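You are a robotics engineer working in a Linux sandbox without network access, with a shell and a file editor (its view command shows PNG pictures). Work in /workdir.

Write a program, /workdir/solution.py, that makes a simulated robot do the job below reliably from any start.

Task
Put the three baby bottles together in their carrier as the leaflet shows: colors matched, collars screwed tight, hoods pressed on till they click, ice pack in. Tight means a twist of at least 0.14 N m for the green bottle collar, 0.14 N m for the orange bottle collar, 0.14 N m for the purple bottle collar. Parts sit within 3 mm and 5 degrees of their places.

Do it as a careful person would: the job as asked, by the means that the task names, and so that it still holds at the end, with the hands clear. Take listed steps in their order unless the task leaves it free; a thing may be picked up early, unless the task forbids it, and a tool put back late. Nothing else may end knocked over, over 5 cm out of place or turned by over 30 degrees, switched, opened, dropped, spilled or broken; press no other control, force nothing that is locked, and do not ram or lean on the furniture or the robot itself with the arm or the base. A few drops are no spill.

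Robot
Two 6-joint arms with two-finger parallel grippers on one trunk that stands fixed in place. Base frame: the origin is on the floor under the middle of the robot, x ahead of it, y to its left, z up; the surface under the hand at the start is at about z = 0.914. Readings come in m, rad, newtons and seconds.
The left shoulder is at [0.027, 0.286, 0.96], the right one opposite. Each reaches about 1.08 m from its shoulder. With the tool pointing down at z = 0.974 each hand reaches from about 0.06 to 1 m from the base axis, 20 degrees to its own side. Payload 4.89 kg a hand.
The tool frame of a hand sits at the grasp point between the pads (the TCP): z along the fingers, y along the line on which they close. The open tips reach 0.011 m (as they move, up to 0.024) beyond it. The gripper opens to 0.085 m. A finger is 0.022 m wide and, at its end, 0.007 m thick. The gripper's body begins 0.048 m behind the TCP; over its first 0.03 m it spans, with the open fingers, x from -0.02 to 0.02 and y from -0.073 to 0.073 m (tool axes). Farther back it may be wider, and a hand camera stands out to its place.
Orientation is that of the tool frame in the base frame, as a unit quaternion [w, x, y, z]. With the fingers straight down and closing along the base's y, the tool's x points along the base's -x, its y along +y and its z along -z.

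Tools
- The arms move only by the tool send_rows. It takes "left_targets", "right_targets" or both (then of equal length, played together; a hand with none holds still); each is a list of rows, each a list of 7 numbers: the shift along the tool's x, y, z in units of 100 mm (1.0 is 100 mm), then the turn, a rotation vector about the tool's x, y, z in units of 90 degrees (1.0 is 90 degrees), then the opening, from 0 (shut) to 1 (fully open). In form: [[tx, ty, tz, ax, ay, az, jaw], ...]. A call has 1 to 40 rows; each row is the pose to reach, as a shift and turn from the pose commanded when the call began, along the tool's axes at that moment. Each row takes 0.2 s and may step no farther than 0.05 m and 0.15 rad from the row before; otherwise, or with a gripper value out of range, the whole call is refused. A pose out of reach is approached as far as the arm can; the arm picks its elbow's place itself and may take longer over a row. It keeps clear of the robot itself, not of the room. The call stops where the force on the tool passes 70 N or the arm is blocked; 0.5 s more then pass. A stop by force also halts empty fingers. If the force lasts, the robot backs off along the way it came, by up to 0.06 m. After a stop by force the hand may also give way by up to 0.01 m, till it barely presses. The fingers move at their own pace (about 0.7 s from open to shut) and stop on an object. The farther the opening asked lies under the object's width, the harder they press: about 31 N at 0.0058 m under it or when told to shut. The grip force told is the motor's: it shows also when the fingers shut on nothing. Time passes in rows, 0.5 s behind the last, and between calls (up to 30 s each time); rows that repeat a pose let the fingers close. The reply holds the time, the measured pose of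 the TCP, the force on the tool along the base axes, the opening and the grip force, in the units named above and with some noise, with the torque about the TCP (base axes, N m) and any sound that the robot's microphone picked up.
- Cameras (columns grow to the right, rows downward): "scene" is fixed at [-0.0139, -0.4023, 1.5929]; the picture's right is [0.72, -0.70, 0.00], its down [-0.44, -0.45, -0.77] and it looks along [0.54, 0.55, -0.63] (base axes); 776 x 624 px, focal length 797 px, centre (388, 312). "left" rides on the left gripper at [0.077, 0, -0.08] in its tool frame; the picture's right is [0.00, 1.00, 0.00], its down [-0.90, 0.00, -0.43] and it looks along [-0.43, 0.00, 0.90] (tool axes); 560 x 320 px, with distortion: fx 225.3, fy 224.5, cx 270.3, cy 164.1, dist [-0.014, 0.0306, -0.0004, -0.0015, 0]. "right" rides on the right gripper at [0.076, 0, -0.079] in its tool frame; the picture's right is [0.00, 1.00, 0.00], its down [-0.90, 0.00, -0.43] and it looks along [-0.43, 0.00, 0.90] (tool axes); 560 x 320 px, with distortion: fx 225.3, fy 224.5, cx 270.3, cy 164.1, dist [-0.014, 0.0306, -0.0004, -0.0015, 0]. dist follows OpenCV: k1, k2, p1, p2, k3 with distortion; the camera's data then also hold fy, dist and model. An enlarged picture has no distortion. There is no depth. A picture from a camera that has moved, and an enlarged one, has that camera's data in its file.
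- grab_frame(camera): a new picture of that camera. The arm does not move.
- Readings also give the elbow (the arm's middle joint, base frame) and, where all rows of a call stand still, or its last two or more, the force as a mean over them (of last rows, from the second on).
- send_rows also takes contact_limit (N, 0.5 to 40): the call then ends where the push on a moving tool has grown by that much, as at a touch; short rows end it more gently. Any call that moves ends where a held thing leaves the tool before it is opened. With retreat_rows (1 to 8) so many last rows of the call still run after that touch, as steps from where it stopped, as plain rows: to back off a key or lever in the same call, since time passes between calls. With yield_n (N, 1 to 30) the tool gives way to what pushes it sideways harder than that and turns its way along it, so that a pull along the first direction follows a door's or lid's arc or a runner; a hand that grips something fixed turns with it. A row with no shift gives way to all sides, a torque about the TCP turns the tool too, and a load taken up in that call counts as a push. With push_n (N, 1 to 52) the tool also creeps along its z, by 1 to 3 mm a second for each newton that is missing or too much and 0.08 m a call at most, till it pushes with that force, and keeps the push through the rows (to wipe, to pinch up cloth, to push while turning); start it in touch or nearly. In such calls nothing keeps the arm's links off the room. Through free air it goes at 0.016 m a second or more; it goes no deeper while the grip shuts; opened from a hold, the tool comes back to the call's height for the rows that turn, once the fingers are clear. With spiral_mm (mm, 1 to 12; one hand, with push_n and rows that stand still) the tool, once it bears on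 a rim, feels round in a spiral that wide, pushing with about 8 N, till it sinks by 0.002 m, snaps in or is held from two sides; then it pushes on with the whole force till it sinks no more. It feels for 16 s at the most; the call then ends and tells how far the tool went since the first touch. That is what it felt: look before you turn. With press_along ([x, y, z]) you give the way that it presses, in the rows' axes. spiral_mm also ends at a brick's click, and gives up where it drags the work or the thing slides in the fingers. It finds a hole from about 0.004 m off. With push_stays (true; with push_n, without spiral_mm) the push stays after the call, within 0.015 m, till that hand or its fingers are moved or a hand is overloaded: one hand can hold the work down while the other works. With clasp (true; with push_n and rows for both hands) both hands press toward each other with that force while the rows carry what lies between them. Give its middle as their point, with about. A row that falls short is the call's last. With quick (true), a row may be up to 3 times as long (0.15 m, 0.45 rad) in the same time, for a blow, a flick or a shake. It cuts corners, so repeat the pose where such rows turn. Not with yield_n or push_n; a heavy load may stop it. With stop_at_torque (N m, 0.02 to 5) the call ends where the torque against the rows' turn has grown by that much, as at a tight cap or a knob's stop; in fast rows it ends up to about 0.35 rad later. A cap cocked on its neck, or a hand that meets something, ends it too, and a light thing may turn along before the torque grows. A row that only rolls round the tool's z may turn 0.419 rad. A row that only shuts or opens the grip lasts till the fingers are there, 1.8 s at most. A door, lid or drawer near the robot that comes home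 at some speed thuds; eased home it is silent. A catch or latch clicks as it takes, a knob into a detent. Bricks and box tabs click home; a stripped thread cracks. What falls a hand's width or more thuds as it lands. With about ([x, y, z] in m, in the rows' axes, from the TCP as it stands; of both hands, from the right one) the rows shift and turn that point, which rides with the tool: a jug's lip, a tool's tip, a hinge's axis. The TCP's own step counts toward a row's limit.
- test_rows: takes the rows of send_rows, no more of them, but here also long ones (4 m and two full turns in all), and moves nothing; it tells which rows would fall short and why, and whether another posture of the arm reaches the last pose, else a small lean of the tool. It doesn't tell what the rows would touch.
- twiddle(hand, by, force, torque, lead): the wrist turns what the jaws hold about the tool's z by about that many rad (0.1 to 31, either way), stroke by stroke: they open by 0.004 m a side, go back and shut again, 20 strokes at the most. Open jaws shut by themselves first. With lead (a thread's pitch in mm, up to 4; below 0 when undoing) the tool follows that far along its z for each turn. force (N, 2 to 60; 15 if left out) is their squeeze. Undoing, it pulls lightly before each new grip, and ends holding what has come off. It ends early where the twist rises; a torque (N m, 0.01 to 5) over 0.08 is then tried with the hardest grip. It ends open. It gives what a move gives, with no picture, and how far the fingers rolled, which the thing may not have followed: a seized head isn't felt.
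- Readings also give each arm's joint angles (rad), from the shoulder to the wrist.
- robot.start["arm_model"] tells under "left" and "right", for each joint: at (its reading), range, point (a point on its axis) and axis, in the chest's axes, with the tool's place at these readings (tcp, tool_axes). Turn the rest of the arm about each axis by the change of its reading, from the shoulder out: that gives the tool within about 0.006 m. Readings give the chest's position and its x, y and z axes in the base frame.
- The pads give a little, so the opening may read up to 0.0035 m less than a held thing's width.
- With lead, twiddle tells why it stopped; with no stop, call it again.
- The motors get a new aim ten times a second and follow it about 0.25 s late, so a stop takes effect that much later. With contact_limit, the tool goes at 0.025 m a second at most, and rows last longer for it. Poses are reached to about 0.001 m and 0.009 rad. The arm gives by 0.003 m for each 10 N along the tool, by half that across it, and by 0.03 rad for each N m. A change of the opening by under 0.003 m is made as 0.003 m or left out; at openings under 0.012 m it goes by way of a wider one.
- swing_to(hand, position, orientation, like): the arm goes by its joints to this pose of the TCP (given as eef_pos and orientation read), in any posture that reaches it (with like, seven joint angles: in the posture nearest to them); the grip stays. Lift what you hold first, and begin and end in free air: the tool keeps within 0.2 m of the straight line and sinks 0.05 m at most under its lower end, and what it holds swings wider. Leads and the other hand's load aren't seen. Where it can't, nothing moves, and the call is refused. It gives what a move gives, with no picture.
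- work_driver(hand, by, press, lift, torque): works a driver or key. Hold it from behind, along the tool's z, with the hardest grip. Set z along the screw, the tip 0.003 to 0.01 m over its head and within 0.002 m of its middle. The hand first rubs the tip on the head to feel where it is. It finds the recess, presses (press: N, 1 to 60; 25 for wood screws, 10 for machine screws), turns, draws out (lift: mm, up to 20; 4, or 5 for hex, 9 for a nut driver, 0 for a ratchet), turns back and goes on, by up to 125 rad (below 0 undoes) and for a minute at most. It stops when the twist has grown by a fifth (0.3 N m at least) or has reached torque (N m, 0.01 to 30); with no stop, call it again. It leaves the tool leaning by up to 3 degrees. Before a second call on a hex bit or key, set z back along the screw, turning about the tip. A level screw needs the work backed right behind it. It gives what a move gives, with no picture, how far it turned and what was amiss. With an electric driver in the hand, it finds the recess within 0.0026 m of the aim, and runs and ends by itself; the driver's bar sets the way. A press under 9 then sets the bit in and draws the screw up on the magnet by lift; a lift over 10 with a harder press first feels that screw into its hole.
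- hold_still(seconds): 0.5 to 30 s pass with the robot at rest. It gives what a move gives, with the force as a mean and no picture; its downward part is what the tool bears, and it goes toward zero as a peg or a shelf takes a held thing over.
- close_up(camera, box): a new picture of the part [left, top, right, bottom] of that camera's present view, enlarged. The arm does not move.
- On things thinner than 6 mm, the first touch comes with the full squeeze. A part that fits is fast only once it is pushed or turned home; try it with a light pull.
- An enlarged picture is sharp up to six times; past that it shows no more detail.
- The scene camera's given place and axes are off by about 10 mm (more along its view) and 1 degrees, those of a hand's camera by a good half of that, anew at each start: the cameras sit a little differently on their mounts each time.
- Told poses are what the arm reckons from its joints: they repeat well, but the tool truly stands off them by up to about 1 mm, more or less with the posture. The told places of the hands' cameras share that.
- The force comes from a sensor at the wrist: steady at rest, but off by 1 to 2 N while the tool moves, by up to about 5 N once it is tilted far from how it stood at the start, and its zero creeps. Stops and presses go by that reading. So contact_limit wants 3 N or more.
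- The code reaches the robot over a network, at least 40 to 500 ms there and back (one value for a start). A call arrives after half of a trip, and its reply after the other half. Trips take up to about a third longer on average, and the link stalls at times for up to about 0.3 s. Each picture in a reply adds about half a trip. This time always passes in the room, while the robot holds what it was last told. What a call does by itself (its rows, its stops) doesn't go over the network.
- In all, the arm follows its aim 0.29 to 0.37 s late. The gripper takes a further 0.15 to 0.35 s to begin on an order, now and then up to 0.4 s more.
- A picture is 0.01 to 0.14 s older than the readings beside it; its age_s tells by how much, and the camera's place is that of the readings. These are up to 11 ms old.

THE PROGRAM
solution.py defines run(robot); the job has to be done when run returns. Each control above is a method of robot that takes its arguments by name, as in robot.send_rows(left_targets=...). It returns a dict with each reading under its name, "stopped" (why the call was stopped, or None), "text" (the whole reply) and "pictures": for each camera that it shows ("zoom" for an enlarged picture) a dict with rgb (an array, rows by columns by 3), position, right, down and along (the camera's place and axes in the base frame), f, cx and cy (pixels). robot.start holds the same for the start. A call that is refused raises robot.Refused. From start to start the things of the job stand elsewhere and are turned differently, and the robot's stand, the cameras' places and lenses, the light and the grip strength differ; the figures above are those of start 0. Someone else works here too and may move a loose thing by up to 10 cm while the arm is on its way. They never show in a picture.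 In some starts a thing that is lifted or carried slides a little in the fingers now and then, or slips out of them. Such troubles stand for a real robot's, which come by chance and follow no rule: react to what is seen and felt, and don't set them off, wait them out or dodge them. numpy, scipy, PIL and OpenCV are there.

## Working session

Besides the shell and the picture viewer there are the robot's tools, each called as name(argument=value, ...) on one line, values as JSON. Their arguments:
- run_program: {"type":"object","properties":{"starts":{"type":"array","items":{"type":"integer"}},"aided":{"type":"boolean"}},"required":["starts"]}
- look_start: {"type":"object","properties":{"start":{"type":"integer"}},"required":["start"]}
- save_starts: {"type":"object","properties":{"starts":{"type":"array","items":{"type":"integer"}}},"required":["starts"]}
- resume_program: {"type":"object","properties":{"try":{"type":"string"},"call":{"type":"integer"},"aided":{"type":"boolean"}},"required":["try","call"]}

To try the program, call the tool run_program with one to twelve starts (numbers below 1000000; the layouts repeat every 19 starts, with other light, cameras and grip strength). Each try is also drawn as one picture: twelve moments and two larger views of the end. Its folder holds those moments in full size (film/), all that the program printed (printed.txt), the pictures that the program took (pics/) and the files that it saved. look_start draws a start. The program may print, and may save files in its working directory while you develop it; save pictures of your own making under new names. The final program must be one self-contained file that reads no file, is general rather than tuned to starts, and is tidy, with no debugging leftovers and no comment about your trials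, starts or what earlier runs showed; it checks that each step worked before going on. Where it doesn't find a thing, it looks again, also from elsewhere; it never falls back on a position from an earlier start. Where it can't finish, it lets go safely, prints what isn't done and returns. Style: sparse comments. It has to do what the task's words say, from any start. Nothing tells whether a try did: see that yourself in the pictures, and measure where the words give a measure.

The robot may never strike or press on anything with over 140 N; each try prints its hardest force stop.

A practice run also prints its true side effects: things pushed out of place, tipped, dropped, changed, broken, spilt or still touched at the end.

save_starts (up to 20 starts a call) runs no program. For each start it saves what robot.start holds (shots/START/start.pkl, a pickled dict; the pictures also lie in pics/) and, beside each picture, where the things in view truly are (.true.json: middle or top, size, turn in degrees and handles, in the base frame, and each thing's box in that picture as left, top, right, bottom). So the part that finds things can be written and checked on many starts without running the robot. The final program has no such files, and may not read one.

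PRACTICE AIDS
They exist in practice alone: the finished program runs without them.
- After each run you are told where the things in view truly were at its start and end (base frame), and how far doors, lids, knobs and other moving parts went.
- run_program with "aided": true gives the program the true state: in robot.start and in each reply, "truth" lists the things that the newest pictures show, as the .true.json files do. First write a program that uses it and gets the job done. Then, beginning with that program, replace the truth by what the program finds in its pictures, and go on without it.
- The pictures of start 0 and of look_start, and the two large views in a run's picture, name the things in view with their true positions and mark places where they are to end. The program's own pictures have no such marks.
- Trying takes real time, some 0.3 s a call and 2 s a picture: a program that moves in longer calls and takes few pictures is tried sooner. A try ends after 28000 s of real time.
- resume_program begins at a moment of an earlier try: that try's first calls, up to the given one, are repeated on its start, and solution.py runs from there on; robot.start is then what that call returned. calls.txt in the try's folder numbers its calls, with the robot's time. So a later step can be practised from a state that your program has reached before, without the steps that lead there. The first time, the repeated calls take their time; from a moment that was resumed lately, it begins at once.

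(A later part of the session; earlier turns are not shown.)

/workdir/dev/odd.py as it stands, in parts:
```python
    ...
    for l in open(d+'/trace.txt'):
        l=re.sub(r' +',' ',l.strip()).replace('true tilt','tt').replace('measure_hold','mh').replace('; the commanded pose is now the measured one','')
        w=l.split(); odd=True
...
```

```bash
cd /workdir; t(){ sed 's/  */ /g; s/measure_hold/mh/; s/true tilt/tt/' | cut -c1-${1:-130}; }; grep "green nipple" runs/020_start70/trace.txt | head -8 | t; python dev/odd.py 020_start6 7 | grep -v "^  tq" | cut -c1-135
```

```text
 241.1 #177 follow green nipple shift 1.1 0.83 err [ 1.1 -0.1 0.3] tt 0
 245.2 #180 follow green nipple shift None 0.83 err [ 1.1 -0.1 0.3] tt 0
 270.1 #196 identify green nipple True [428.1 -22. 934.3] tilt 0 score 0.79 err [0.1 0. 0.3] tt 0
 282.1 #201 follow green nipple shift 0.8 0.83 err [ 0.9 -0. 0.3] tt 0
 288.2 #206 follow green nipple shift None 0.83 err [ 0.9 -0. 0.3] tt 0
 313.4 #222 identify green nipple True [427.9 -21.9 934.3] tilt 0 score 0.78 err [-0.1 0.1 0.3] tt 0
 325.5 #227 follow green nipple shift 1.0 0.83 err [ 0.9 -0.1 0.3] tt 0
 329.5 #230 follow green nipple shift None 0.83 err [ 0.9 -0.1 0.3] tt 0
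== 020_start61
  583.8 #315 follow orange collar shift None 0.87 err [-75.2 30.8 0.2] tt 0
  609.6 #330 identify orange collar False False False
  634.7 #345 identify orange collar True [423.6 -47.2 924.3] tilt 180 score 0.45 err [ 0.6 -1.2 0.3] tt 0
  651.0 #352 take orange collar right gap 0.0448 29.0 yaw -0.00 lean 35
  655.0 #355 mh [ 2.3 0.5 18.8] pitch 145.0 0.53 err [-1.5 0.2 -1.3] tt 0 <orange collar
  667.9 #362 mh [ 1.4 -2.1 18.8] pitch 145.0 0.52 err [-1.3 1.5 1.1] tt 90 <orange collar
  676.9 #366 set_down [ 454.1 -44.6 1017.2] lean 55
== 020_start62
  277.4 #178 follow green nipple shift None 0.64 err [-61.8 8.6 0.3] tt 0
  299.0 #193 identify green nipple True [423. -72.5 934.3] tilt 0 score 0.73 err [ 0. -0.5 0.3] tt 0
  963.8 #568 lower short 3.4 yaw 0.01 F [-0.2 0.5 1.4] <green hood
  965.2 #569 lower short 3.1 yaw 0.01 F [0.3 0.6 1.7] <green hood
  982.8 #570 ! send_rows rows<insert<install None ['the right tool went since the first touch: [0.0051, -0.0017, -0.0033]']
  1022.8 #592 follow orange hood shift None 0.83 err [-0.6 -0.5 0.1] tt 0
  1044.8 #607 identify orange hood True [ 661.4 -189.7 937.2] tilt 0 score 0.90 err [-0.6 -0.7 0.1] tt 0
== 020_start63
== 020_start64
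  582.8 #368 take purple collar right gap 0.0436 28.5 yaw 0.00 lean 1
== 020_start65
  294.9 #208 follow orange nipple shift None 0.73 err [52.5 10.4 0.3] tt 0
  314.4 #223 identify orange nipple True [514.7 -37.7 934.3] tilt 0 score 0.72 err [-1.3 -0.7 0.3] tt 0
== 020_start66
  855.7 #493 take green hood left gap 0.042 20.1 yaw 0.00 lean 1
  861.3 #497 ! send_rows rows<go<move stopped in row 6 (left hand): the held thing left the tool ['heard: thud']
  888.4 #512 identify green hood True [669.8 179. 934.9] tilt 112 score 0.76 err [ 1.8 -0. -0.1] tt 112
  911.4 #524 mh [-3.5 1.7 13.3] pitch -124.4 0.74 err [ 2.2 -2.2 0.6] tt 110 <green hood
  917.3 #528 mh [-3.2 1.8 13.3] pitch -124.4 0.63 err [ 1.6 -1.8 0.1] tt 110 <green hood
  925.2 #532 set_down [ 636.8 357.2 1018.3] lean 0
  946.7 #548 identify green hood True [637.5 360. 934.9] tilt 112 score 0.86 err [ 0.5 -1. 0.9] tt 110
== 020_start67
  146.1 #102 lower short 26.6 yaw -0.78 F [-0.5 -0.8 1.4] <purple bottle
  147.3 #103 lower short 26.6 yaw -0.78 F [-0.6 -1.6 0.3] <purple bottle
  166.3 #104 ! send_rows rows<insert<install stopped in row 3 (left hand): it sank and bears again, or is held from two sides ['the lef
  499.1 #319 follow orange collar shift None 0.87 err [-22.7 84. 0.2] tt 0
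  520.0 #334 identify orange collar True [405.3 -94.5 924.2] tilt 0 score 0.81 err [0.3 0.5 0.2] tt 0
  986.9 #593 take purple hood right gap 0.042 12.9 yaw 0.00 lean 1
  1034.8 #625 take ice pack left gap 0.02 18.0 yaw -1.39 lean 1
== 020_start68
== 020_start69
  279.8 #189 follow green nipple shift None 0.80 err [ 0.1 -0.7 0.3] tt 0
  307.0 #205 identify green nipple True [406.2 -5.6 934.3] tilt 0 score 0.76 err [ 0.2 -0.6 0.3] tt 0
```

```bash
cd /workdir; ls; wc -l src/*.py; ls runs | tail -15; cat build.sh; cat dev/wrap.py; cat dev/ed.py
```

```text
build.sh
dev
pics
runs
shots
solution.py
src
start0
view
   60 src/a_head.py
  171 src/b1_view.py
  199 src/b2_fit.py
   69 src/b3_search.py
  198 src/c_arm.py
  259 src/d_world.py
  527 src/e_job.py
 1483 total
019_start56
019_start57
019_start58
019_start59
019_start60
020_start61
020_start62
020_start63
020_start64
020_start65
020_start66
020_start67
020_start68
020_start69
020_start70
#!/bin/sh
cd /workdir; cat src/*.py "$@" > solution.py; python -c "import solution" && rm -rf __pycache__

import pickle, time, traceback, inspect
np.set_printoptions(precision=1, suppress=True, linewidth=200)
LOG, OUT, CALLS = [], [], [0]
def say(rig, *a): OUT.append(f"{rig.now['t']:6.1f} #{CALLS[0]} " + ' '.join(str(x) for x in a))
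def where(): return '<'.join([f.function for f in inspect.stack(0)[2:9] if f.function not in ('w', 'look', 'run', 'stage', 'assemble', '<genexpr>', '_run')][:3])
_call = Rig.call
def call(self, name, **k):
    CALLS[0] += 1
    r = _call(self, name, **k)
    if 'left_eef_pos' in r:
        ex = [l for l in r['text'].split('\n') if l and not l.startswith(('left_', 'right_', 'chest', 't:', 'left j', 'right j', 'stopped', 'hardest', 'stops so'))]
        if ex or (r['stopped'] and 'changed by as much' not in r['stopped'] and 'stop_at_torque' not in k): say(self, '   !', name, where(), r['stopped'], ex)
    else:
        JOB.truth = r.get('truth', [])
        arm = getattr(JOB, k['camera'])
        LOG.append(dict(tag=where(), n=CALLS[0], cam=k['camera'], pic=r['pictures'][k['camera']], now={a: b for a, b in self.now.items() if a not in ('pictures', 'truth')}, truth=JOB.truth, cal=arm.camera,
                        held=arm.held and (str(arm.part), arm.held.pos, arm.held.rot)))
    return r
Rig.call = call
def err(part, body):
    key = {'bottle': part.well + ' travel', 'vent': 'vent', 'nipple': 'nipple', 'ice pack': 'ice', 'carrier': 'carrier'}.get(part.kind, part.well + ' bottle ' + part.kind)
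    c = [t for t in JOB.truth if key in t['name']]
    if not c: return ''
    t = min(c, key=lambda t: norm(body.middle - t['centre']))
    return f"err {(body.middle - t['centre']) * 1e3} true tilt {t['tilt']}"
def after(cls, name, text):
    f = getattr(cls, name)
    def w(self, *a, **k):
        try: r = f(self, *a, **k)
        except Trouble as e:
            say(JOB.rig, '   TROUBLE in', name, e); raise
        t = text(self, r, *a, **k)
        if t: say(JOB.rig, name, t)
        return r
    setattr(cls, name, w)
def pose(b): return f"{b.middle * 1e3} tilt {np.degrees(b.tilt):.0f} score {b.score:.2f}"
after(World, 'identify', lambda s, r, p, v, tipped=False: (tipped or not r) and f"{p} {r} {r and pose(p.body)} {r and err(p, p.body)}")
after(Job, 'survey', lambda s, r: ' '.join(f"{p.kind[0]}{p.body.score:.2f}" for p in [s.world.carrier] + s.world.parts if not p.lost))
after(Job, 'follow', lambda s, r, p, v: f"{p} shift {r if r is None else round(r * 1e3, 1)} {p.body.score:.2f} {err(p, p.body)}")
after(Job, 'take', lambda s, a, p: f"{p} {a.side} gap {a.gap} {a.read('grasp_force')} yaw {yaw_of(a.rot):.2f} lean {np.degrees(np.arccos(min(1, -a.rot[2, 2]))):.0f}")
after(Job, 'measure_hold', lambda s, r, a, v: f"{a.held.middle * 1e3} pitch {np.degrees(np.arctan2(a.held.rot[0, 2], -a.held.rot[2, 2])):.1f} {a.hold_score:.2f} {err(a.part, a.load)}")
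after(Job, 'follow_carrier', lambda s, r, a, v: (not r or s.world.carrier.body.score < .5) and f"{r} {s.world.carrier.body.score:.2f} {err(s.world.carrier, s.world.carrier.body)}")
after(Job, 'lower', lambda s, r, a, p, R, limit=5: f"short {r * 1e3:.1f} yaw {wrap(yaw_of(a.rot) - yaw_of(s.facing())):.2f} F {a.read('ft_force')}")
after(Job, 'confirm', lambda s, r, a, p: f"{p} {err(p, s.world.seat(p))}")
after(Job, 'set_down', lambda s, r, a: f"{a.pos * 1e3} lean {np.degrees(np.arccos(min(1, -a.rot[2, 2]))):.0f}")
after(Job, 'run_down', lambda s, r, p: f"{p}")
after(Job, 'hold_bottle', lambda s, r, w: f"{w} F {s.left.read('ft_force')}")
after(Job, 'press', lambda s, r, p: f"{p}")
after(Job, 'tighten', lambda s, r, p: f"{p} {TQ}" + str(TQ.clear() or ''))
TQ = []
after(Arm, 'roll', lambda s, r, a, *b, **k: 'push_n' in k and f"stroke {s.pos[2]} {s.read('wrist_torque')[2]} j {s.joints[5]:.2f} {(r['stopped'] or '')[:60]}")
after(Arm, 'go', lambda s, r, *a, **k: 'rot' in k and not a and TQ.append(float(s.read('wrist_torque')[2])))
_within = Body.within
def within(self, pos, rot):
    for a in (JOB.left, JOB.right): a.hold_score = self.score
    return _within(self, pos, rot)
Body.within = within
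_init = Job.__init__
def init(self, robot):
    global JOB
    JOB = self; self.truth = []; _init(self, robot)
    for c in ('left', 'right', 'scene'):
        if c in robot.start['pictures']: LOG.append(dict(tag='start', n=0, cam=c, pic=robot.start['pictures'][c], now={k: v for k, v in robot.start.items() if k not in ('pictures', 'truth')}, truth=robot.start.get('truth', [])))
Job.__init__ = init
_run = run
def run(robot):
    t = time.time(); c = time.process_time()
    try: _run(robot)
    except Exception: print(traceback.format_exc()); OUT.append(traceback.format_exc())
    pickle.dump(LOG, open('log.pkl', 'wb')); open('trace.txt', 'w').write('\n'.join(OUT) + '\n')
    print('real', round(time.time() - t), 'cpu', round(time.process_time() - c), 'sim', JOB.rig.now['t'], 'calls', CALLS[0])
class F:
    def __init__(s,name): s.p=name if '/' in name else __import__('glob').glob(f'/workdir/src/{name}*.py')[0]; s.s=open(s.p).read()
    def rep(s,a,b):
        assert s.s.count(a)>=1,a
        s.s=s.s.replace(a,b); s.save(); return s
    def span(s,a,b,t):
        i=s.s.index(a); j=s.s.index(b,i+1) if b else len(s.s); s.s=s.s[:i]+t+s.s[j:]; s.save(); return s
    def save(s): open(s.p,'w').write(s.s)
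```

```bash
cd /workdir; cat src/a_head.py src/b1_view.py src/b2_fit.py
```

```text
"""Assemble three baby bottles in their carrier and put the ice pack in."""
import re
from contextlib import suppress
from dataclasses import dataclass
from functools import cache
from itertools import combinations, product

import cv2
import numpy as np
from scipy.optimize import least_squares
from scipy.spatial.transform import Rotation

TABLE = 0.914
UP = np.array([0.0, 0.0, 1.0])
COLOURS = ("green", "orange", "purple")


class Trouble(Exception):
    """A step did not work."""


class DeadEnd(Trouble):
    """A step cannot work as things stand."""


def turn(vector):
    return Rotation.from_rotvec(vector).as_matrix()


def turn_between(first, second):
    """The rotation vector, in the outer axes, that takes one frame to another."""
    return Rotation.from_matrix(second @ first.T).as_rotvec()


def norm(vector):
    return np.linalg.norm(vector, axis=-1)


def unit(vector):
    return vector / np.maximum(norm(vector), 1e-9)[..., None]


def wrap(angle, period=2 * np.pi):
    return (angle + period / 2) % period - period / 2


def at_height(point, z):
    return np.array([point[0], point[1], z])


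def down(yaw=0.0, pitch=0.0, roll=0.0):
    """Tool pointing down; pitch swings the fingers away from the camera's side."""
    return turn(yaw * UP) @ np.diag([-1.0, 1.0, -1.0]) @ turn([roll, -pitch, 0.0])


def level(yaw, dip):
    """Tool pointing along yaw with its camera on top."""
    return down(yaw + np.pi, dip - np.pi / 2)


# Hue angle, its tolerance and the range of saturation over which a colour takes hold.
HUES = {
    "green": (-140, 28, 0.12, 0.40),
    "orange": (-42, 26, 0.38, 0.62),
    "purple": (59, 36, 0.12, 0.40),
    "teal": (176, 24, 0.12, 0.36),
    "blue": (126, 42, 0.10, 0.28),
}
WORKTOP_CHROMA = np.array([0.14, -0.19])
WORK_AREA = np.array([[0.28, -0.72], [0.9, 0.63]])


def ramp(values, low, high):
    return np.clip((values - low) / (high - low), 0, 1)


def sample(image, pixels):
    """Interpolated values of an image at an array of (column, row) pairs."""
    flat = pixels.reshape(-1, 2).astype(np.float32)
    padded = np.resize(flat, (len(flat) // 1024 + 1, 1024, 2))
    values = cv2.remap(image, padded, None, cv2.INTER_LINEAR)
    return values.reshape(-1, *image.shape[2:])[:len(flat)].reshape(pixels.shape[:-1] + image.shape[2:])


def grid(low, high, step, z):
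    x, y = np.meshgrid(np.arange(low[0], high[0], step), np.arange(low[1], high[1], step))
    return np.stack([x, y, np.full_like(x, z)], -1)


def fingertip(gap):
    """How far the fingers reach beyond the TCP."""
    return np.sqrt(0.0575 ** 2 - (gap / 2 - 0.0057) ** 2) - 0.033


def finger_hulls(gap):
    """Convex pieces of the fingers, their links and the palm, in the tool frame."""
    tip, half = fingertip(gap), gap / 2
    pad = [(half, tip), (half + 0.0075, tip), (half, tip - 0.038), (half + 0.015, tip - 0.038)]
    outer = pad[2:] + [(half + 0.032, tip - 0.048), (0.068, -0.064), (0.068, -0.08), (0.03, -0.08)]
    inner = [(half + 0.002, tip - 0.044), (half + 0.014, tip - 0.044), (0.02, -0.075), (0.005, -0.07)]
    palm = [(0, -0.049), (0.03, -0.049), (0, -0.06), (0.03, -0.06)]
    return [np.array([(x, side * y, z) for y, z in hull for x in (width, -width)])
            for hull, width in ((pad, 0.0115), (outer, 0.014), (inner, 0.02), (palm, 0.029)) for side in (1, -1)]


class View:
    """An undistorted picture of a hand camera with its colour maps."""

    def __init__(self, picture, tool_pos, tool_rot, gap):
        self.focal = np.array([picture["f"], picture.get("fy", picture["f"])])
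        self.centre = np.array([picture["cx"], picture["cy"]]) - 0.5
        lens = np.array([[self.focal[0], 0, self.centre[0]], [0, self.focal[1], self.centre[1]], [0, 0, 1]])
        self.size = np.array(picture["rgb"].shape[1::-1])
        maps = cv2.initUndistortRectifyMap(lens, np.array(picture.get("dist", [0.0] * 5)), None, lens,
                                           tuple(int(n) for n in self.size), cv2.CV_32FC1)
        self.rgb = cv2.remap(picture["rgb"], *maps, cv2.INTER_CUBIC, borderMode=cv2.BORDER_REPLICATE)
        self.covered = np.all([(m > 1) & (m < n - 2) for m, n in zip(maps, self.size)], 0)
        self.told_origin = np.array(picture["position"], float)
        left, _, right = np.linalg.svd(np.array([picture["right"], picture["down"], picture["along"]], float))
        self.told_axes = left @ right
        self.fingers = [tool_pos + hull @ tool_rot.T for hull in finger_hulls(gap)]
        self.covers = []
        self.adjust(np.zeros(6), np.zeros(3))

    def adjust(self, mount, balance):
        self.origin = self.told_origin + mount[:3] @ self.told_axes
        self.axes = turn(mount[3:]) @ self.told_axes
        self.balance = balance
        self.maps = {}
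        return self

    def local(self, points):
        return (points - self.origin) @ self.axes.T

    def project(self, points):
        local = self.local(points)
        return local[..., :2] / np.maximum(local[..., 2:], 0.005) * self.focal + self.centre

    def ray(self, pixels):
        flat = (pixels - self.centre) / self.focal
        return np.concatenate([flat, np.ones_like(flat[..., :1])], -1) @ self.axes

    def hit(self, pixels, z):
        ray = self.ray(pixels)
        return self.origin + ray * (z - self.origin[2]) / np.minimum(ray[..., 2:], -1e-3)

    def map(self, name):
        """How much each pixel is of a colour, or "open": not hidden by the fingers."""
        if name not in self.maps:
            self.maps[name] = self.make_map(name).astype(np.float32)
        return self.maps[name]

    def make_map(self, name):
        if name == "open":
            mask = np.pad(self.covered[2:-2, 2:-2], 2).astype(np.uint8)
            for hull in self.fingers:
                cv2.fillConvexPoly(mask, cv2.convexHull(self.project(hull).astype(np.int32)), 0)
            return cv2.erode(mask, np.ones((3, 3)))
        if name == "smooth":
            return cv2.GaussianBlur(self.rgb.astype(np.float32), (0, 0), 0.7)
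        if name == "log":
            return np.log(self.map("smooth") + 8) - self.balance
        red, green, blue = cv2.split(self.map("log"))
        warm, cold = red - green + WORKTOP_CHROMA[0], blue - green + WORKTOP_CHROMA[1]
        strength = np.hypot(warm, cold)
        if name == "pale":
            return ramp(warm - cold, 0.27, 0.1) * ramp(strength, 0.3, 0.15) * ramp(green, -1.5, -1.2)
        if name == "worktop":
            return (warm - cold > 0.2) * (warm > 0.04) * (warm < 0.32) * (cold < -0.05) * (green > -1.0)
        hue, width, low, high = HUES[name]
        off = np.abs(wrap(np.degrees(np.arctan2(cold, warm)) - hue, 360))
        return ramp(strength, low, high) * ramp(off, width, 0.6 * width)

    def sees(self, points):
        return (self.local(points)[..., 2] > 0.02) & (sample(self.map("open"), self.project(points)) > 0.99)


def texture_matches(views, middle, z, reach):
    """Pairs of pixels that show the same speck of the worktop in two views."""
    plane = grid(middle[:2] - 0.25, middle[:2] + 0.25, 0.001, z)
    half, size = 16, len(plane)
    images, usable = [], []
    for view in views:
        flat = sample(view.map("smooth").mean(2), view.project(plane))
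        images.append(cv2.GaussianBlur(flat, (0, 0), 1.0) - cv2.GaussianBlur(flat, (0, 0), 5))
        usable.append(cv2.erode(view.sees(plane).astype(np.uint8), np.ones((2 * half + 5,) * 2)) > 0)
    span = half + reach
    matches = []
    for i, j in combinations(range(len(views)), 2):
        for row, col in product(range(span, size - span, 26), repeat=2):
            if not (usable[i][row, col] and usable[j][row, col]):
                continue
            patch = images[i][row - half:row + half + 1, col - half:col + half + 1]
            area = images[j][row - span:row + span + 1, col - span:col + span + 1]
            score = cv2.matchTemplate(area, patch, cv2.TM_CCOEFF_NORMED)
            _, best, _, (a, b) = cv2.minMaxLoc(score)
            if best > 0.7 and 0 < min(a, b) and max(a, b) < 2 * reach:
                shift = [a - reach + peak_offset(*score[b, a - 1:a + 2]), b - reach + peak_offset(*score[b - 1:b + 2, a]), 0]
                point = plane[row, col]
                matches.append((i, j, *views[i].project(point), *views[j].project(point + 0.001 * np.array(shift))))
    return np.array(matches).reshape(-1, 6)


def peak_offset(before, peak, after):
    return (after - before) / np.maximum(2 * (2 * peak - before - after), 1e-9)


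def calibrate(views, middle):
    """The camera's true seat on its mount and its colour cast, from views of the worktop."""
    def gaps(unknowns, matches):
        ends = np.zeros((2, len(matches), 3))
        for (number, view), end in product(enumerate(views), (0, 1)):
            rows = matches[:, end] == number
            view.adjust(unknowns[:6], np.zeros(3))
            ends[end, rows] = view.hit(matches[rows, 2 + 2 * end:4 + 2 * end], TABLE + unknowns[6])
        return np.r_[(ends[0] - ends[1])[:, :2].ravel(), 0.5 * unknowns[6]]

    unknowns = np.zeros(7)
    bounds = np.array([0.025] * 3 + [0.06] * 3 + [0.005])
    for reach, scale in ((22, 0.001), (5, 0.0004)):
        matches = texture_matches(views, middle, TABLE + unknowns[6], reach)
        if len(matches) < 40:
            raise Trouble("too little of the worktop was seen to calibrate the camera")
        unknowns = least_squares(gaps, unknowns, args=(matches,), loss="cauchy", f_scale=scale,
                                 x_scale=0.01, bounds=(-bounds, bounds)).x
        gaps(unknowns, matches)
    plane = grid((0.33, -0.3), (0.7, 0.55), 0.01, TABLE)
    shades = np.concatenate([sample(view.map("log"), view.project(plane[view.sees(plane)])) for view in views])
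    return unknowns[:6], np.median(shades - shades[:, 1:2], 0) + np.median(shades[:, 1])


def lathe(colour, *profile):
    """A convex round piece from (radius, height) pairs in mm."""
    angles = np.linspace(0, 2 * np.pi, 28, endpoint=False)
    return colour, np.array([(r * np.cos(a), r * np.sin(a), z) for r, z in profile for a in angles]) / 1000


def block(colour, x, y, z):
    return colour, np.array(list(product(x, y, z))) / 1000


def shape_of(kind, colour):
    if kind == "bottle":
        return [lathe("pale", (26, 0), (26, 64.2)), lathe(colour, (26.1, 64.2), (26.1, 80.3)),
                lathe("pale", (26, 80.3), (26, 83), (18, 97)), lathe("pale", (18, 97), (18, 110.5))]
    if kind == "vent":
        return [lathe(colour, (3.7, 0), (3.7, 64)), lathe(colour, (3.7, 64), (15, 86)),
                lathe(colour, (17.5, 86), (17.5, 88.3)), lathe(colour, (7.6, 88.3), (7, 99.3))]
    if kind == "nipple":
        return [lathe(colour, (17.5, 0), (17.5, 3)), lathe(colour, (12.8, 3), (12.8, 15), (9.5, 22.6), (5.3, 28.5)),
                lathe(colour, (5.3, 28.5), (5.3, 38), (3.3, 40.6))]
    if kind == "collar":
        return [lathe(colour, (22.5, 0), (22.5, 15.5)), lathe(colour, (19.7, 15.5), (19.7, 20.5))]
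    if kind == "hood":
        return [lathe(colour, (22.4, 0), (22, 24.4), (15.1, 41.7), (11.8, 46.3))]
    if kind == "ice pack":
        return [block(colour, (-53, 53), (-9.6, 9.6), (0, 75))]
    labels = [block(name, (x - 20, x + 20), (-56.2, -47), [36.5]) for name, x in zip(COLOURS, (-78, 0, 78))]
    return labels + [block("pale", (-122, 122), (-60, 18), (0, 36.4)), block("pale", (-60.5, 60.5), (18, 62), (0, 36.3))]


class Polygon:
    """The outline of a convex piece in a view."""

    def __init__(self, view, points):
        pixels = view.project(points)
        order = cv2.convexHull(pixels.astype(np.float32), returnPoints=False)[:, 0]
        order = np.r_[order, order[0]]
        self.points, self.pixels = points[order], pixels[order]
        sides = np.diff(self.pixels, axis=0)
        self.along = np.r_[0, np.cumsum(norm(sides))]
        self.normals = unit(sides[:, ::-1] * [1, -1])
        self.offsets = np.sum(self.normals * self.pixels[:-1], 1)

    def distance(self, pixels):
        return (pixels @ self.normals.T - self.offsets).max(-1)

    def samples(self):
        count = int(np.clip(self.along[-1] / 3, 8, 120))
        along = (np.arange(count) + 0.5) / count * self.along[-1]
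        points = np.stack([np.interp(along, self.along, column) for column in self.points.T], 1)
        return points, self.normals[np.searchsorted(self.along, along) - 1]


@dataclass
class Body:
    """A shape of convex coloured pieces at a pose."""
    shape: list
    pos: np.ndarray
    rot: np.ndarray
    score: float = 0.0

    def at(self, point):
        return self.pos + point @ self.rot.T

    @property
    def middle(self):
        return self.at(UP * max(points[:, 2].max() for _, points in self.shape) / 2)

    @property
    def tilt(self):
        return np.arccos(np.clip(self.rot[2, 2], -1, 1))

    def carried(self, pos, rot):
        """This body, given in a frame, with that frame at a pose."""
        return Body(self.shape, pos + rot @ self.pos, rot @ self.rot)

    def within(self, pos, rot):
        return Body(self.shape, (self.pos - pos) @ rot, rot.T @ self.rot)

    def frame_for(self, body):
        """The pose of the frame that carries this body to where another is."""
        rot = body.rot @ self.rot.T
        return body.pos - rot @ self.pos, rot

    def hulls(self):
        return [self.at(points) for _, points in self.shape]

    def moved(self, twist, pivot):
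        spin = turn(twist[3:])
        return Body(self.shape, pivot + spin @ (self.pos - pivot) + twist[:3], spin @ self.rot)

    def polygons(self, view):
        """Colours and outlines of the pieces from back to front."""
        eye = (view.origin - self.pos) @ self.rot[:, 2]
        pieces = sorted(self.shape, key=lambda piece: -abs(piece[1][:, 2].mean() - eye))
        return [(colour, Polygon(view, self.at(points))) for colour, points in pieces]

    def edges(self, view, covers=()):
        """For each colour, points on its visible border and their outward normals."""
        local = view.local(np.concatenate(self.hulls()))
        if local[:, 2].min() < 0.02:
            return {}
        polygons = self.polygons(view)
        colours = np.array([""] + [colour for colour, _ in polygons])
        found = [polygon.samples() for _, polygon in polygons]
        owner = np.repeat(np.arange(len(found)), [len(points) for points, _ in found])
        points, normals = (np.concatenate(column) for column in zip(*found))
        pixels = view.project(points)
        keep = view.sees(points)
        beyond = np.zeros(len(points), int)
        for number, (_, polygon) in enumerate(polygons):
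            keep &= (owner >= number) | (polygon.distance(pixels) > 0.7)
            beyond[(owner != number) & (polygon.distance(pixels + 1.5 * normals) < 0)] = number + 1
        for cover in [*covers, *view.covers]:
            keep &= Polygon(view, cover).distance(pixels) > 2
        inner, outer = colours[owner + 1], colours[beyond]
        flip = (inner == "pale") & (outer != "")
        keep &= inner != outer
        normals[flip] *= -1
        named = np.where(flip, outer, inner)
        return {colour: (points[keep & (named == colour)], normals[keep & (named == colour)]) for colour in np.unique(named[keep])}


def find_edges(view, colour, pixels, normals, reach):
    """Along each normal: how far away the colour's border lies, and how distinct it is."""
    steps = np.arange(-reach - 3, reach + 3.1, 0.5)
    lines = pixels[:, None] + normals[:, None] * steps[:, None]
    member = cv2.blur(sample(view.map(colour), lines), (3, 1))
    shade = sample(view.map("smooth"), lines)
    contrast = np.maximum(member[:, 2:-10] - member[:, 10:-2], 0) * sample(view.map("open"), lines[:, 6:-6])
    slope = norm(shade[:, 7:-5] - shade[:, 5:-7])
    best = np.argmax((contrast * np.sqrt(slope) * (1 - 0.4 * (steps[6:-6] / reach) ** 2))[:, 1:-1], 1) + 1
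    rows = np.arange(len(pixels))
    fine = np.clip(peak_offset(*(slope[rows, best + i] for i in (-1, 0, 1))), -1, 1)
    return steps[6 + best] + 0.5 * fine, contrast[rows, best]


def fit(body, views, freedom, pivot=None, reaches=(10, 6, 4, 2.5, 2), covers=()):
    """Move a body, along the twists given as rows of freedom, till its borders lie on those seen."""
    pivot = body.pos if pivot is None else pivot
    total = np.zeros(len(freedom))
    moved = body
    for reach in reaches:
        parts = []
        for view in views:
            for colour, (points, normals) in moved.edges(view, covers).items():
                offsets, contrast = find_edges(view, colour, view.project(points), normals, reach)
                local, scaled = view.local(points), normals * view.focal
                pull = np.c_[scaled, -np.sum(scaled * local[:, :2], 1) / local[:, 2]] / local[:, 2:] @ view.axes
                slopes = np.c_[pull, np.cross(points - pivot, pull)] @ freedom.T
                parts.append((slopes, offsets, contrast ** 2 * (0.4 if colour == "pale" else 1)))
        if not parts:
            break
        slopes, offsets, trust = (np.concatenate(column) for column in zip(*parts))
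        step = np.zeros(len(freedom))
        for _ in range(4):
            weighted = slopes.T * trust / (1 + ((offsets - slopes @ step) / (0.3 * reach)) ** 2)
            step = np.linalg.solve(weighted @ slopes + np.eye(len(step)), weighted @ offsets - total)
        total += step
        moved = body.moved(total @ freedom, pivot)
    moved.score = rate(moved, views, covers)
    return moved


def support(body, view, covers=(), slack=1.5):
    """For each colour, rows of a pixel on a body's border and how well the view confirms it."""
    for colour, (points, normals) in body.edges(view, covers).items():
        pixels = view.project(points)
        offsets, contrast = find_edges(view, colour, pixels, normals, 2 * slack)
        yield colour, np.c_[pixels, ramp(contrast, 0.15, 0.5) * np.exp(-(offsets / slack) ** 2)]


def rate(body, views, covers=(), slack=1.5):
    """The share of a body's visible borders that the views confirm; each colour counts alike."""
    shares = {}
    for view in views:
        for colour, rows in support(body, view, covers, slack):
            shares.setdefault(colour, []).extend(rows[:, 2])
    shares = [sum(share) / (len(share) + 5) for share in shares.values() if len(share) >= 8]
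    return float(np.mean(shares)) if shares else 0.0


def advantage(body, rival, view):
    """How much better a view confirms a body than its rival, where their borders differ."""
    ours, theirs = (np.vstack([np.zeros((0, 3))] + [rows for _, rows in support(one, view)]) for one in (body, rival))
    apart = norm(ours[:, None, :2] - theirs[:, :2]) > 2.7
    ours, theirs = ours[apart.all(1), 2], theirs[apart.all(0), 2]
    return ours.sum() / (len(ours) + 3) - theirs.sum() / (len(theirs) + 3)


def loose(shift, tilt, spin=0.0):
    return np.diag([shift] * 3 + [tilt] * 2 + [spin])


def sliding(shift, spin=0.0):
    """The freedom of a thing on the worktop."""
    return np.diag([shift, shift, 0, 0, 0, spin])[[0, 1, 5]]
```

```bash
cd /workdir; cat src/b3_search.py src/c_arm.py
```

```text
def blobs(view, colour):
    """Middle and diagonal, in pixels, of each patch of a colour."""
    mask = (view.map(colour) * view.map("open") > 0.5).astype(np.uint8)
    stats = cv2.connectedComponentsWithStats(mask)[2][1:]
    return [(np.array([x + (w - 1) / 2, y + (h - 1) / 2]), np.hypot(w, h)) for x, y, w, h, area in stats if area >= 12]


def guesses(rests, colour, views):
    """Bodies, in each way of resting, that would explain a patch of colour in some view."""
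    for view in views:
        for (middle, size), rest in product(blobs(view, colour), rests):
            core = np.mean([rest.at(points.mean(0)) for name, points in rest.shape if name == colour], 0)
            aim = view.hit(middle, core[2])
            if np.any(aim[:2] < WORK_AREA[0]) or np.any(aim[:2] > WORK_AREA[1]):
                continue
            body = Body(rest.shape, rest.pos + aim - core, rest.rot)
            border = body.edges(view).get(colour)
            if border is None:
                continue
            pixels = view.project(border[0])
            if 0.6 < size / max(norm(np.ptp(pixels, axis=0)), 1) < 1.35:
                body.pos = body.pos + aim - view.hit((pixels.min(0) + pixels.max(0)) / 2, core[2])
                body.score = rate(body, [view], slack=3)
                yield body


def worktop_share(body, views):
    """How much bare worktop shows where a body's coloured pieces would hide it."""
    shares = []
    for view in views:
        for colour, (points, normals) in body.edges(view).items():
            if colour != "pale" or len({name for name, _ in body.shape}) == 1:
                shares.append(sample(view.map("worktop"), view.project(points) - 1.5 * normals))
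    return np.concatenate(shares).mean() if shares else 1.0


def examine(guess, views, freedom):
    """A guess fitted to the views that show it, of which it takes two."""
    witnesses = [view for view in views if np.mean(view.sees(np.concatenate(guess.hulls()))) > 0.5]
    if len(witnesses) < 2:
        return Body(guess.shape, guess.pos, guess.rot)
    body = fit(guess, witnesses, freedom, guess.middle, reaches=(7, 4, 2.5))
    body.score -= worktop_share(body, witnesses)
    return body


def search(rests, colour, views, freedom, tries):
    """The bodies that fit the views, best first."""
    tried = []
    for guess in sorted(guesses(rests, colour, views), key=lambda body: -body.score):
        if guess.score < 0.2 or len(tried) == tries:
            break
        if not any(norm(guess.pos - other.pos) < 0.008 and np.allclose(guess.rot, other.rot) for other in tried):
            tried.append(guess)
    return sorted((examine(guess, views, freedom(guess)) for guess in tried), key=lambda body: -body.score)


def resting(shape, rotations, floor=TABLE):
    """A shape standing on a floor in each of the rotations."""
    bodies = [Body(shape, np.zeros(3), rot) for rot in rotations]
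    for body in bodies:
        body.pos = (floor - np.concatenate(body.hulls())[:, 2].min()) * UP
    return bodies


def headings(count, span=2 * np.pi):
    return [turn(UP * span * i / count) for i in range(count)]


class Chain:
    """Kinematics of one arm."""

    USED = [0, 1, 3, 4, 5, 6]

    def __init__(self, start, side):
        model = start["arm_model"][side]
        axes, origin = np.array(start["chest axes"]), np.array(start["chest position"])
        self.home = np.array(model["at"])[self.USED]
        self.limits = np.array(model["range"])[self.USED]
        self.points = np.array(model["point"])[self.USED] @ axes + origin
        self.axes = unit(np.array(model["axis"])[self.USED] @ axes)
        self.tcp = np.array(model["tcp"]) @ axes + origin
        self.tool = Rotation.from_matrix((np.array(model["tool_axes"]) @ axes).T).as_matrix()

    def forward(self, joints):
        rot, shift, points, axes = np.eye(3), np.zeros(3), [], []
        for point, axis, step in zip(self.points, self.axes, turn(self.axes * (joints - self.home)[:, None])):
            points.append(rot @ point + shift)
            axes.append(rot @ axis)
            rot = rot @ step
            shift = points[-1] - rot @ point
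        return rot @ self.tcp + shift, rot @ self.tool, np.array(points), np.array(axes)

    def solve(self, pos, rot, joints=None):
        """Joint angles for a pose, well inside their ranges, or None."""
        joints = np.array(self.home if joints is None else joints, float)
        for _ in range(30):
            at, facing, points, axes = self.forward(joints)
            error = np.r_[pos - at, 0.3 * turn_between(facing, rot)]
            if np.abs(error).max() < 3e-4:
                joints[5] = wrap(joints[5])
                inside = np.all((joints > self.limits[:, 0] + 0.05) & (joints < self.limits[:, 1] - 0.05))
                return joints if inside and joints[2] > 0.25 else None
            jacobian = np.c_[np.cross(axes, at - points), 0.3 * axes].T
            step = jacobian.T @ np.linalg.solve(jacobian @ jacobian.T + 1e-5 * np.eye(6), error)
            joints += step * min(1, 0.5 / np.abs(step).max())
        return None


class Rig:
    """The robot and its latest readings."""

    def __init__(self, robot):
        self.robot = robot
        self.now = robot.start
        self.clicked = False

    def call(self, name, **arguments):
        try:
            reply = getattr(self.robot, name)(**arguments)
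        except self.robot.Refused as refusal:
            raise Trouble(f"{name} was refused: {refusal}")
        if "left_eef_pos" in reply:
            self.now = reply
            self.clicked |= bool(re.search("heard:.*(snap|click)", reply["text"]))
        return reply


class Arm:
    def __init__(self, rig, side):
        self.rig, self.side = rig, side
        self.sign = 1 if side == "left" else -1
        self.chain = Chain(rig.robot.start, side)
        self.opening = 0.085
        self.camera = np.zeros(6), np.zeros(3)
        self.part = self.caught = self.held = None

    def read(self, name):
        return np.array(self.rig.now[f"{self.side}_{name}"], float)

    @property
    def pos(self):
        return self.read("eef_pos")

    @property
    def rot(self):
        return Rotation.from_quat(np.roll(self.read("orientation"), -1)).as_matrix()

    @property
    def gap(self):
        return float(self.read("finger_gap"))

    @property
    def joints(self):
        return self.read("joint angles")[Chain.USED]

    @property
    def load(self):
        """The held body where it is now."""
        return self.held.carried(self.pos, self.rot)

    def view(self, picture):
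        view = View(picture, self.pos, self.rot, self.gap).adjust(*self.camera)
        view.covers = [] if self.held is None else self.load.hulls()
        return view

    def look(self):
        return self.view(self.rig.call("grab_frame", camera=self.side)["pictures"][self.side])

    def rows(self, steps, **options):
        """Play steps of (shift in m, turn in rad), given in the tool's axes."""
        jaw = min(1.0, self.opening / 0.085)
        rows = [[*np.divide(step[:3], 0.1), *np.divide(step[3:], np.pi / 2), jaw] for step in steps]
        return self.rig.call("send_rows", **{self.side + "_targets": np.array(rows).tolist()}, **options)

    def go(self, pos=None, rot=None, step=0.04, rest=0, **options):
        """Move straight to a pose; True if nothing stopped the move."""
        pos = self.pos if pos is None else pos
        rot = self.rot if rot is None else rot
        for _ in range(4):
            shift, spin = (pos - self.pos) @ self.rot, turn_between(self.rot, rot) @ self.rot
            count = int(max(1, np.ceil(norm(shift) / step), np.ceil(norm(spin) / 0.14)))
            shares = np.minimum(np.arange(1, count + rest + 1) / count, 1)[:40]
            if self.rows(np.outer(shares, np.r_[shift, spin]), **options)["stopped"]:
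                return False
            if shares[-1] == 1:
                break
        return True

    def settle(self, pos, rot):
        for _ in range(3):
            self.go(pos, rot, step=0.025, rest=1)
            if norm(self.pos - pos) < 0.0005 and norm(turn_between(self.rot, rot)) < 0.005:
                break

    def feel(self, pos, rot=None, limit=5):
        """Move gently to a pose; True if something was touched on the way."""
        return not self.go(pos, rot, step=0.004, contact_limit=limit)

    def grip(self, opening):
        self.opening = opening
        self.rows(np.zeros((2, 6)))

    def roll(self, angle, rate=0.4, **options):
        count = int(np.ceil(abs(angle) / rate))
        return self.rows([[0, 0, 0, 0, 0, angle * (i + 1) / count] for i in range(count)], **options)

    def swing(self, pos, rot, joints):
        quaternion = np.roll(Rotation.from_matrix(rot).as_quat(), 1)
        for _ in range(5):
            with suppress(Trouble):
                self.rig.call("swing_to", hand=self.side, position=pos.tolist(), orientation=quaternion.tolist(),
                              like=np.insert(joints, 2, 0).tolist())
            if norm(self.pos - pos) < 0.02 and norm(turn_between(self.rot, rot)) < 0.2:
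                return
        raise Trouble("the arm did not get round")

    def reaches(self, pos, rot):
        joints = self.chain.solve(pos, rot)
        return joints is not None and np.sin(joints[4]) > 0.3

    def links(self, pos, rot):
        """Points round the lower side of the forearm and the wrist."""
        joints = np.vstack([self.chain.forward(self.chain.solve(pos, rot))[2][2:5], pos - 0.242 * rot[:, 2]])
        skin = 0.055 * unit(np.array([way for way in product((-1, 0, 1), (-1, 0, 1), (-1, 0)) if any(way)]))
        return (np.linspace(joints[:-1], joints[1:], 8).reshape(-1, 1, 3) + skin).reshape(-1, 3)

    def outward(self, pos, rot):
        """How much the fingers point away from the shoulder."""
        return rot[:, 2] @ unit(at_height(pos - self.chain.points[0], 0))

    def lean(self, pos, rot):
        """The orientation, leaned outward as far as it takes to reach pos."""
        axis = np.cross(unit(at_height(pos - self.chain.points[0], 0)), UP)
        for angle in np.arange(0, 0.5, 0.05):
            if self.reaches(pos, turn(angle * axis) @ rot):
                return turn(angle * axis) @ rot
        return rot

    def move(self, pos, rot, step=0.04, rest=0):
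        if not self.go(pos, self.lean(pos, rot), step, rest) or norm(self.pos - pos) > 0.02:
            raise Trouble(self.rig.now["stopped"] or "the hand fell short")

    def rise(self, height):
        if self.pos[2] < height - 0.005:
            self.move(at_height(self.pos, height), self.rot, step=0.025)

    def travel(self, pos, rot, height):
        """Rise to a height, cross over, turning the way that the joints allow, and come down to pos."""
        if norm(self.pos - pos) < 0.002 and norm(turn_between(self.rot, rot)) < 0.02:
            return
        height = max(height, pos[2])
        self.rise(height)
        start, over = self.pos, at_height(pos, height)
        first, last = self.joints, self.chain.solve(over, self.lean(over, rot))
        if last is not None and np.abs(last - first).max() > 1.8:
            for share in (0.25, 0.5, 0.75):
                self.move(start + share * (over - start), self.chain.forward(first + share * (last - first))[1])
        self.move(over, rot, rest=int(height == pos[2]))
        if height > pos[2]:
            self.move(pos, rot, step=0.025, rest=1)

    def park(self):
        spot = np.array([0.3, 0.55 if self.side == "left" else -0.38, 1.25])
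        self.travel(spot, down(), spot[2])
```

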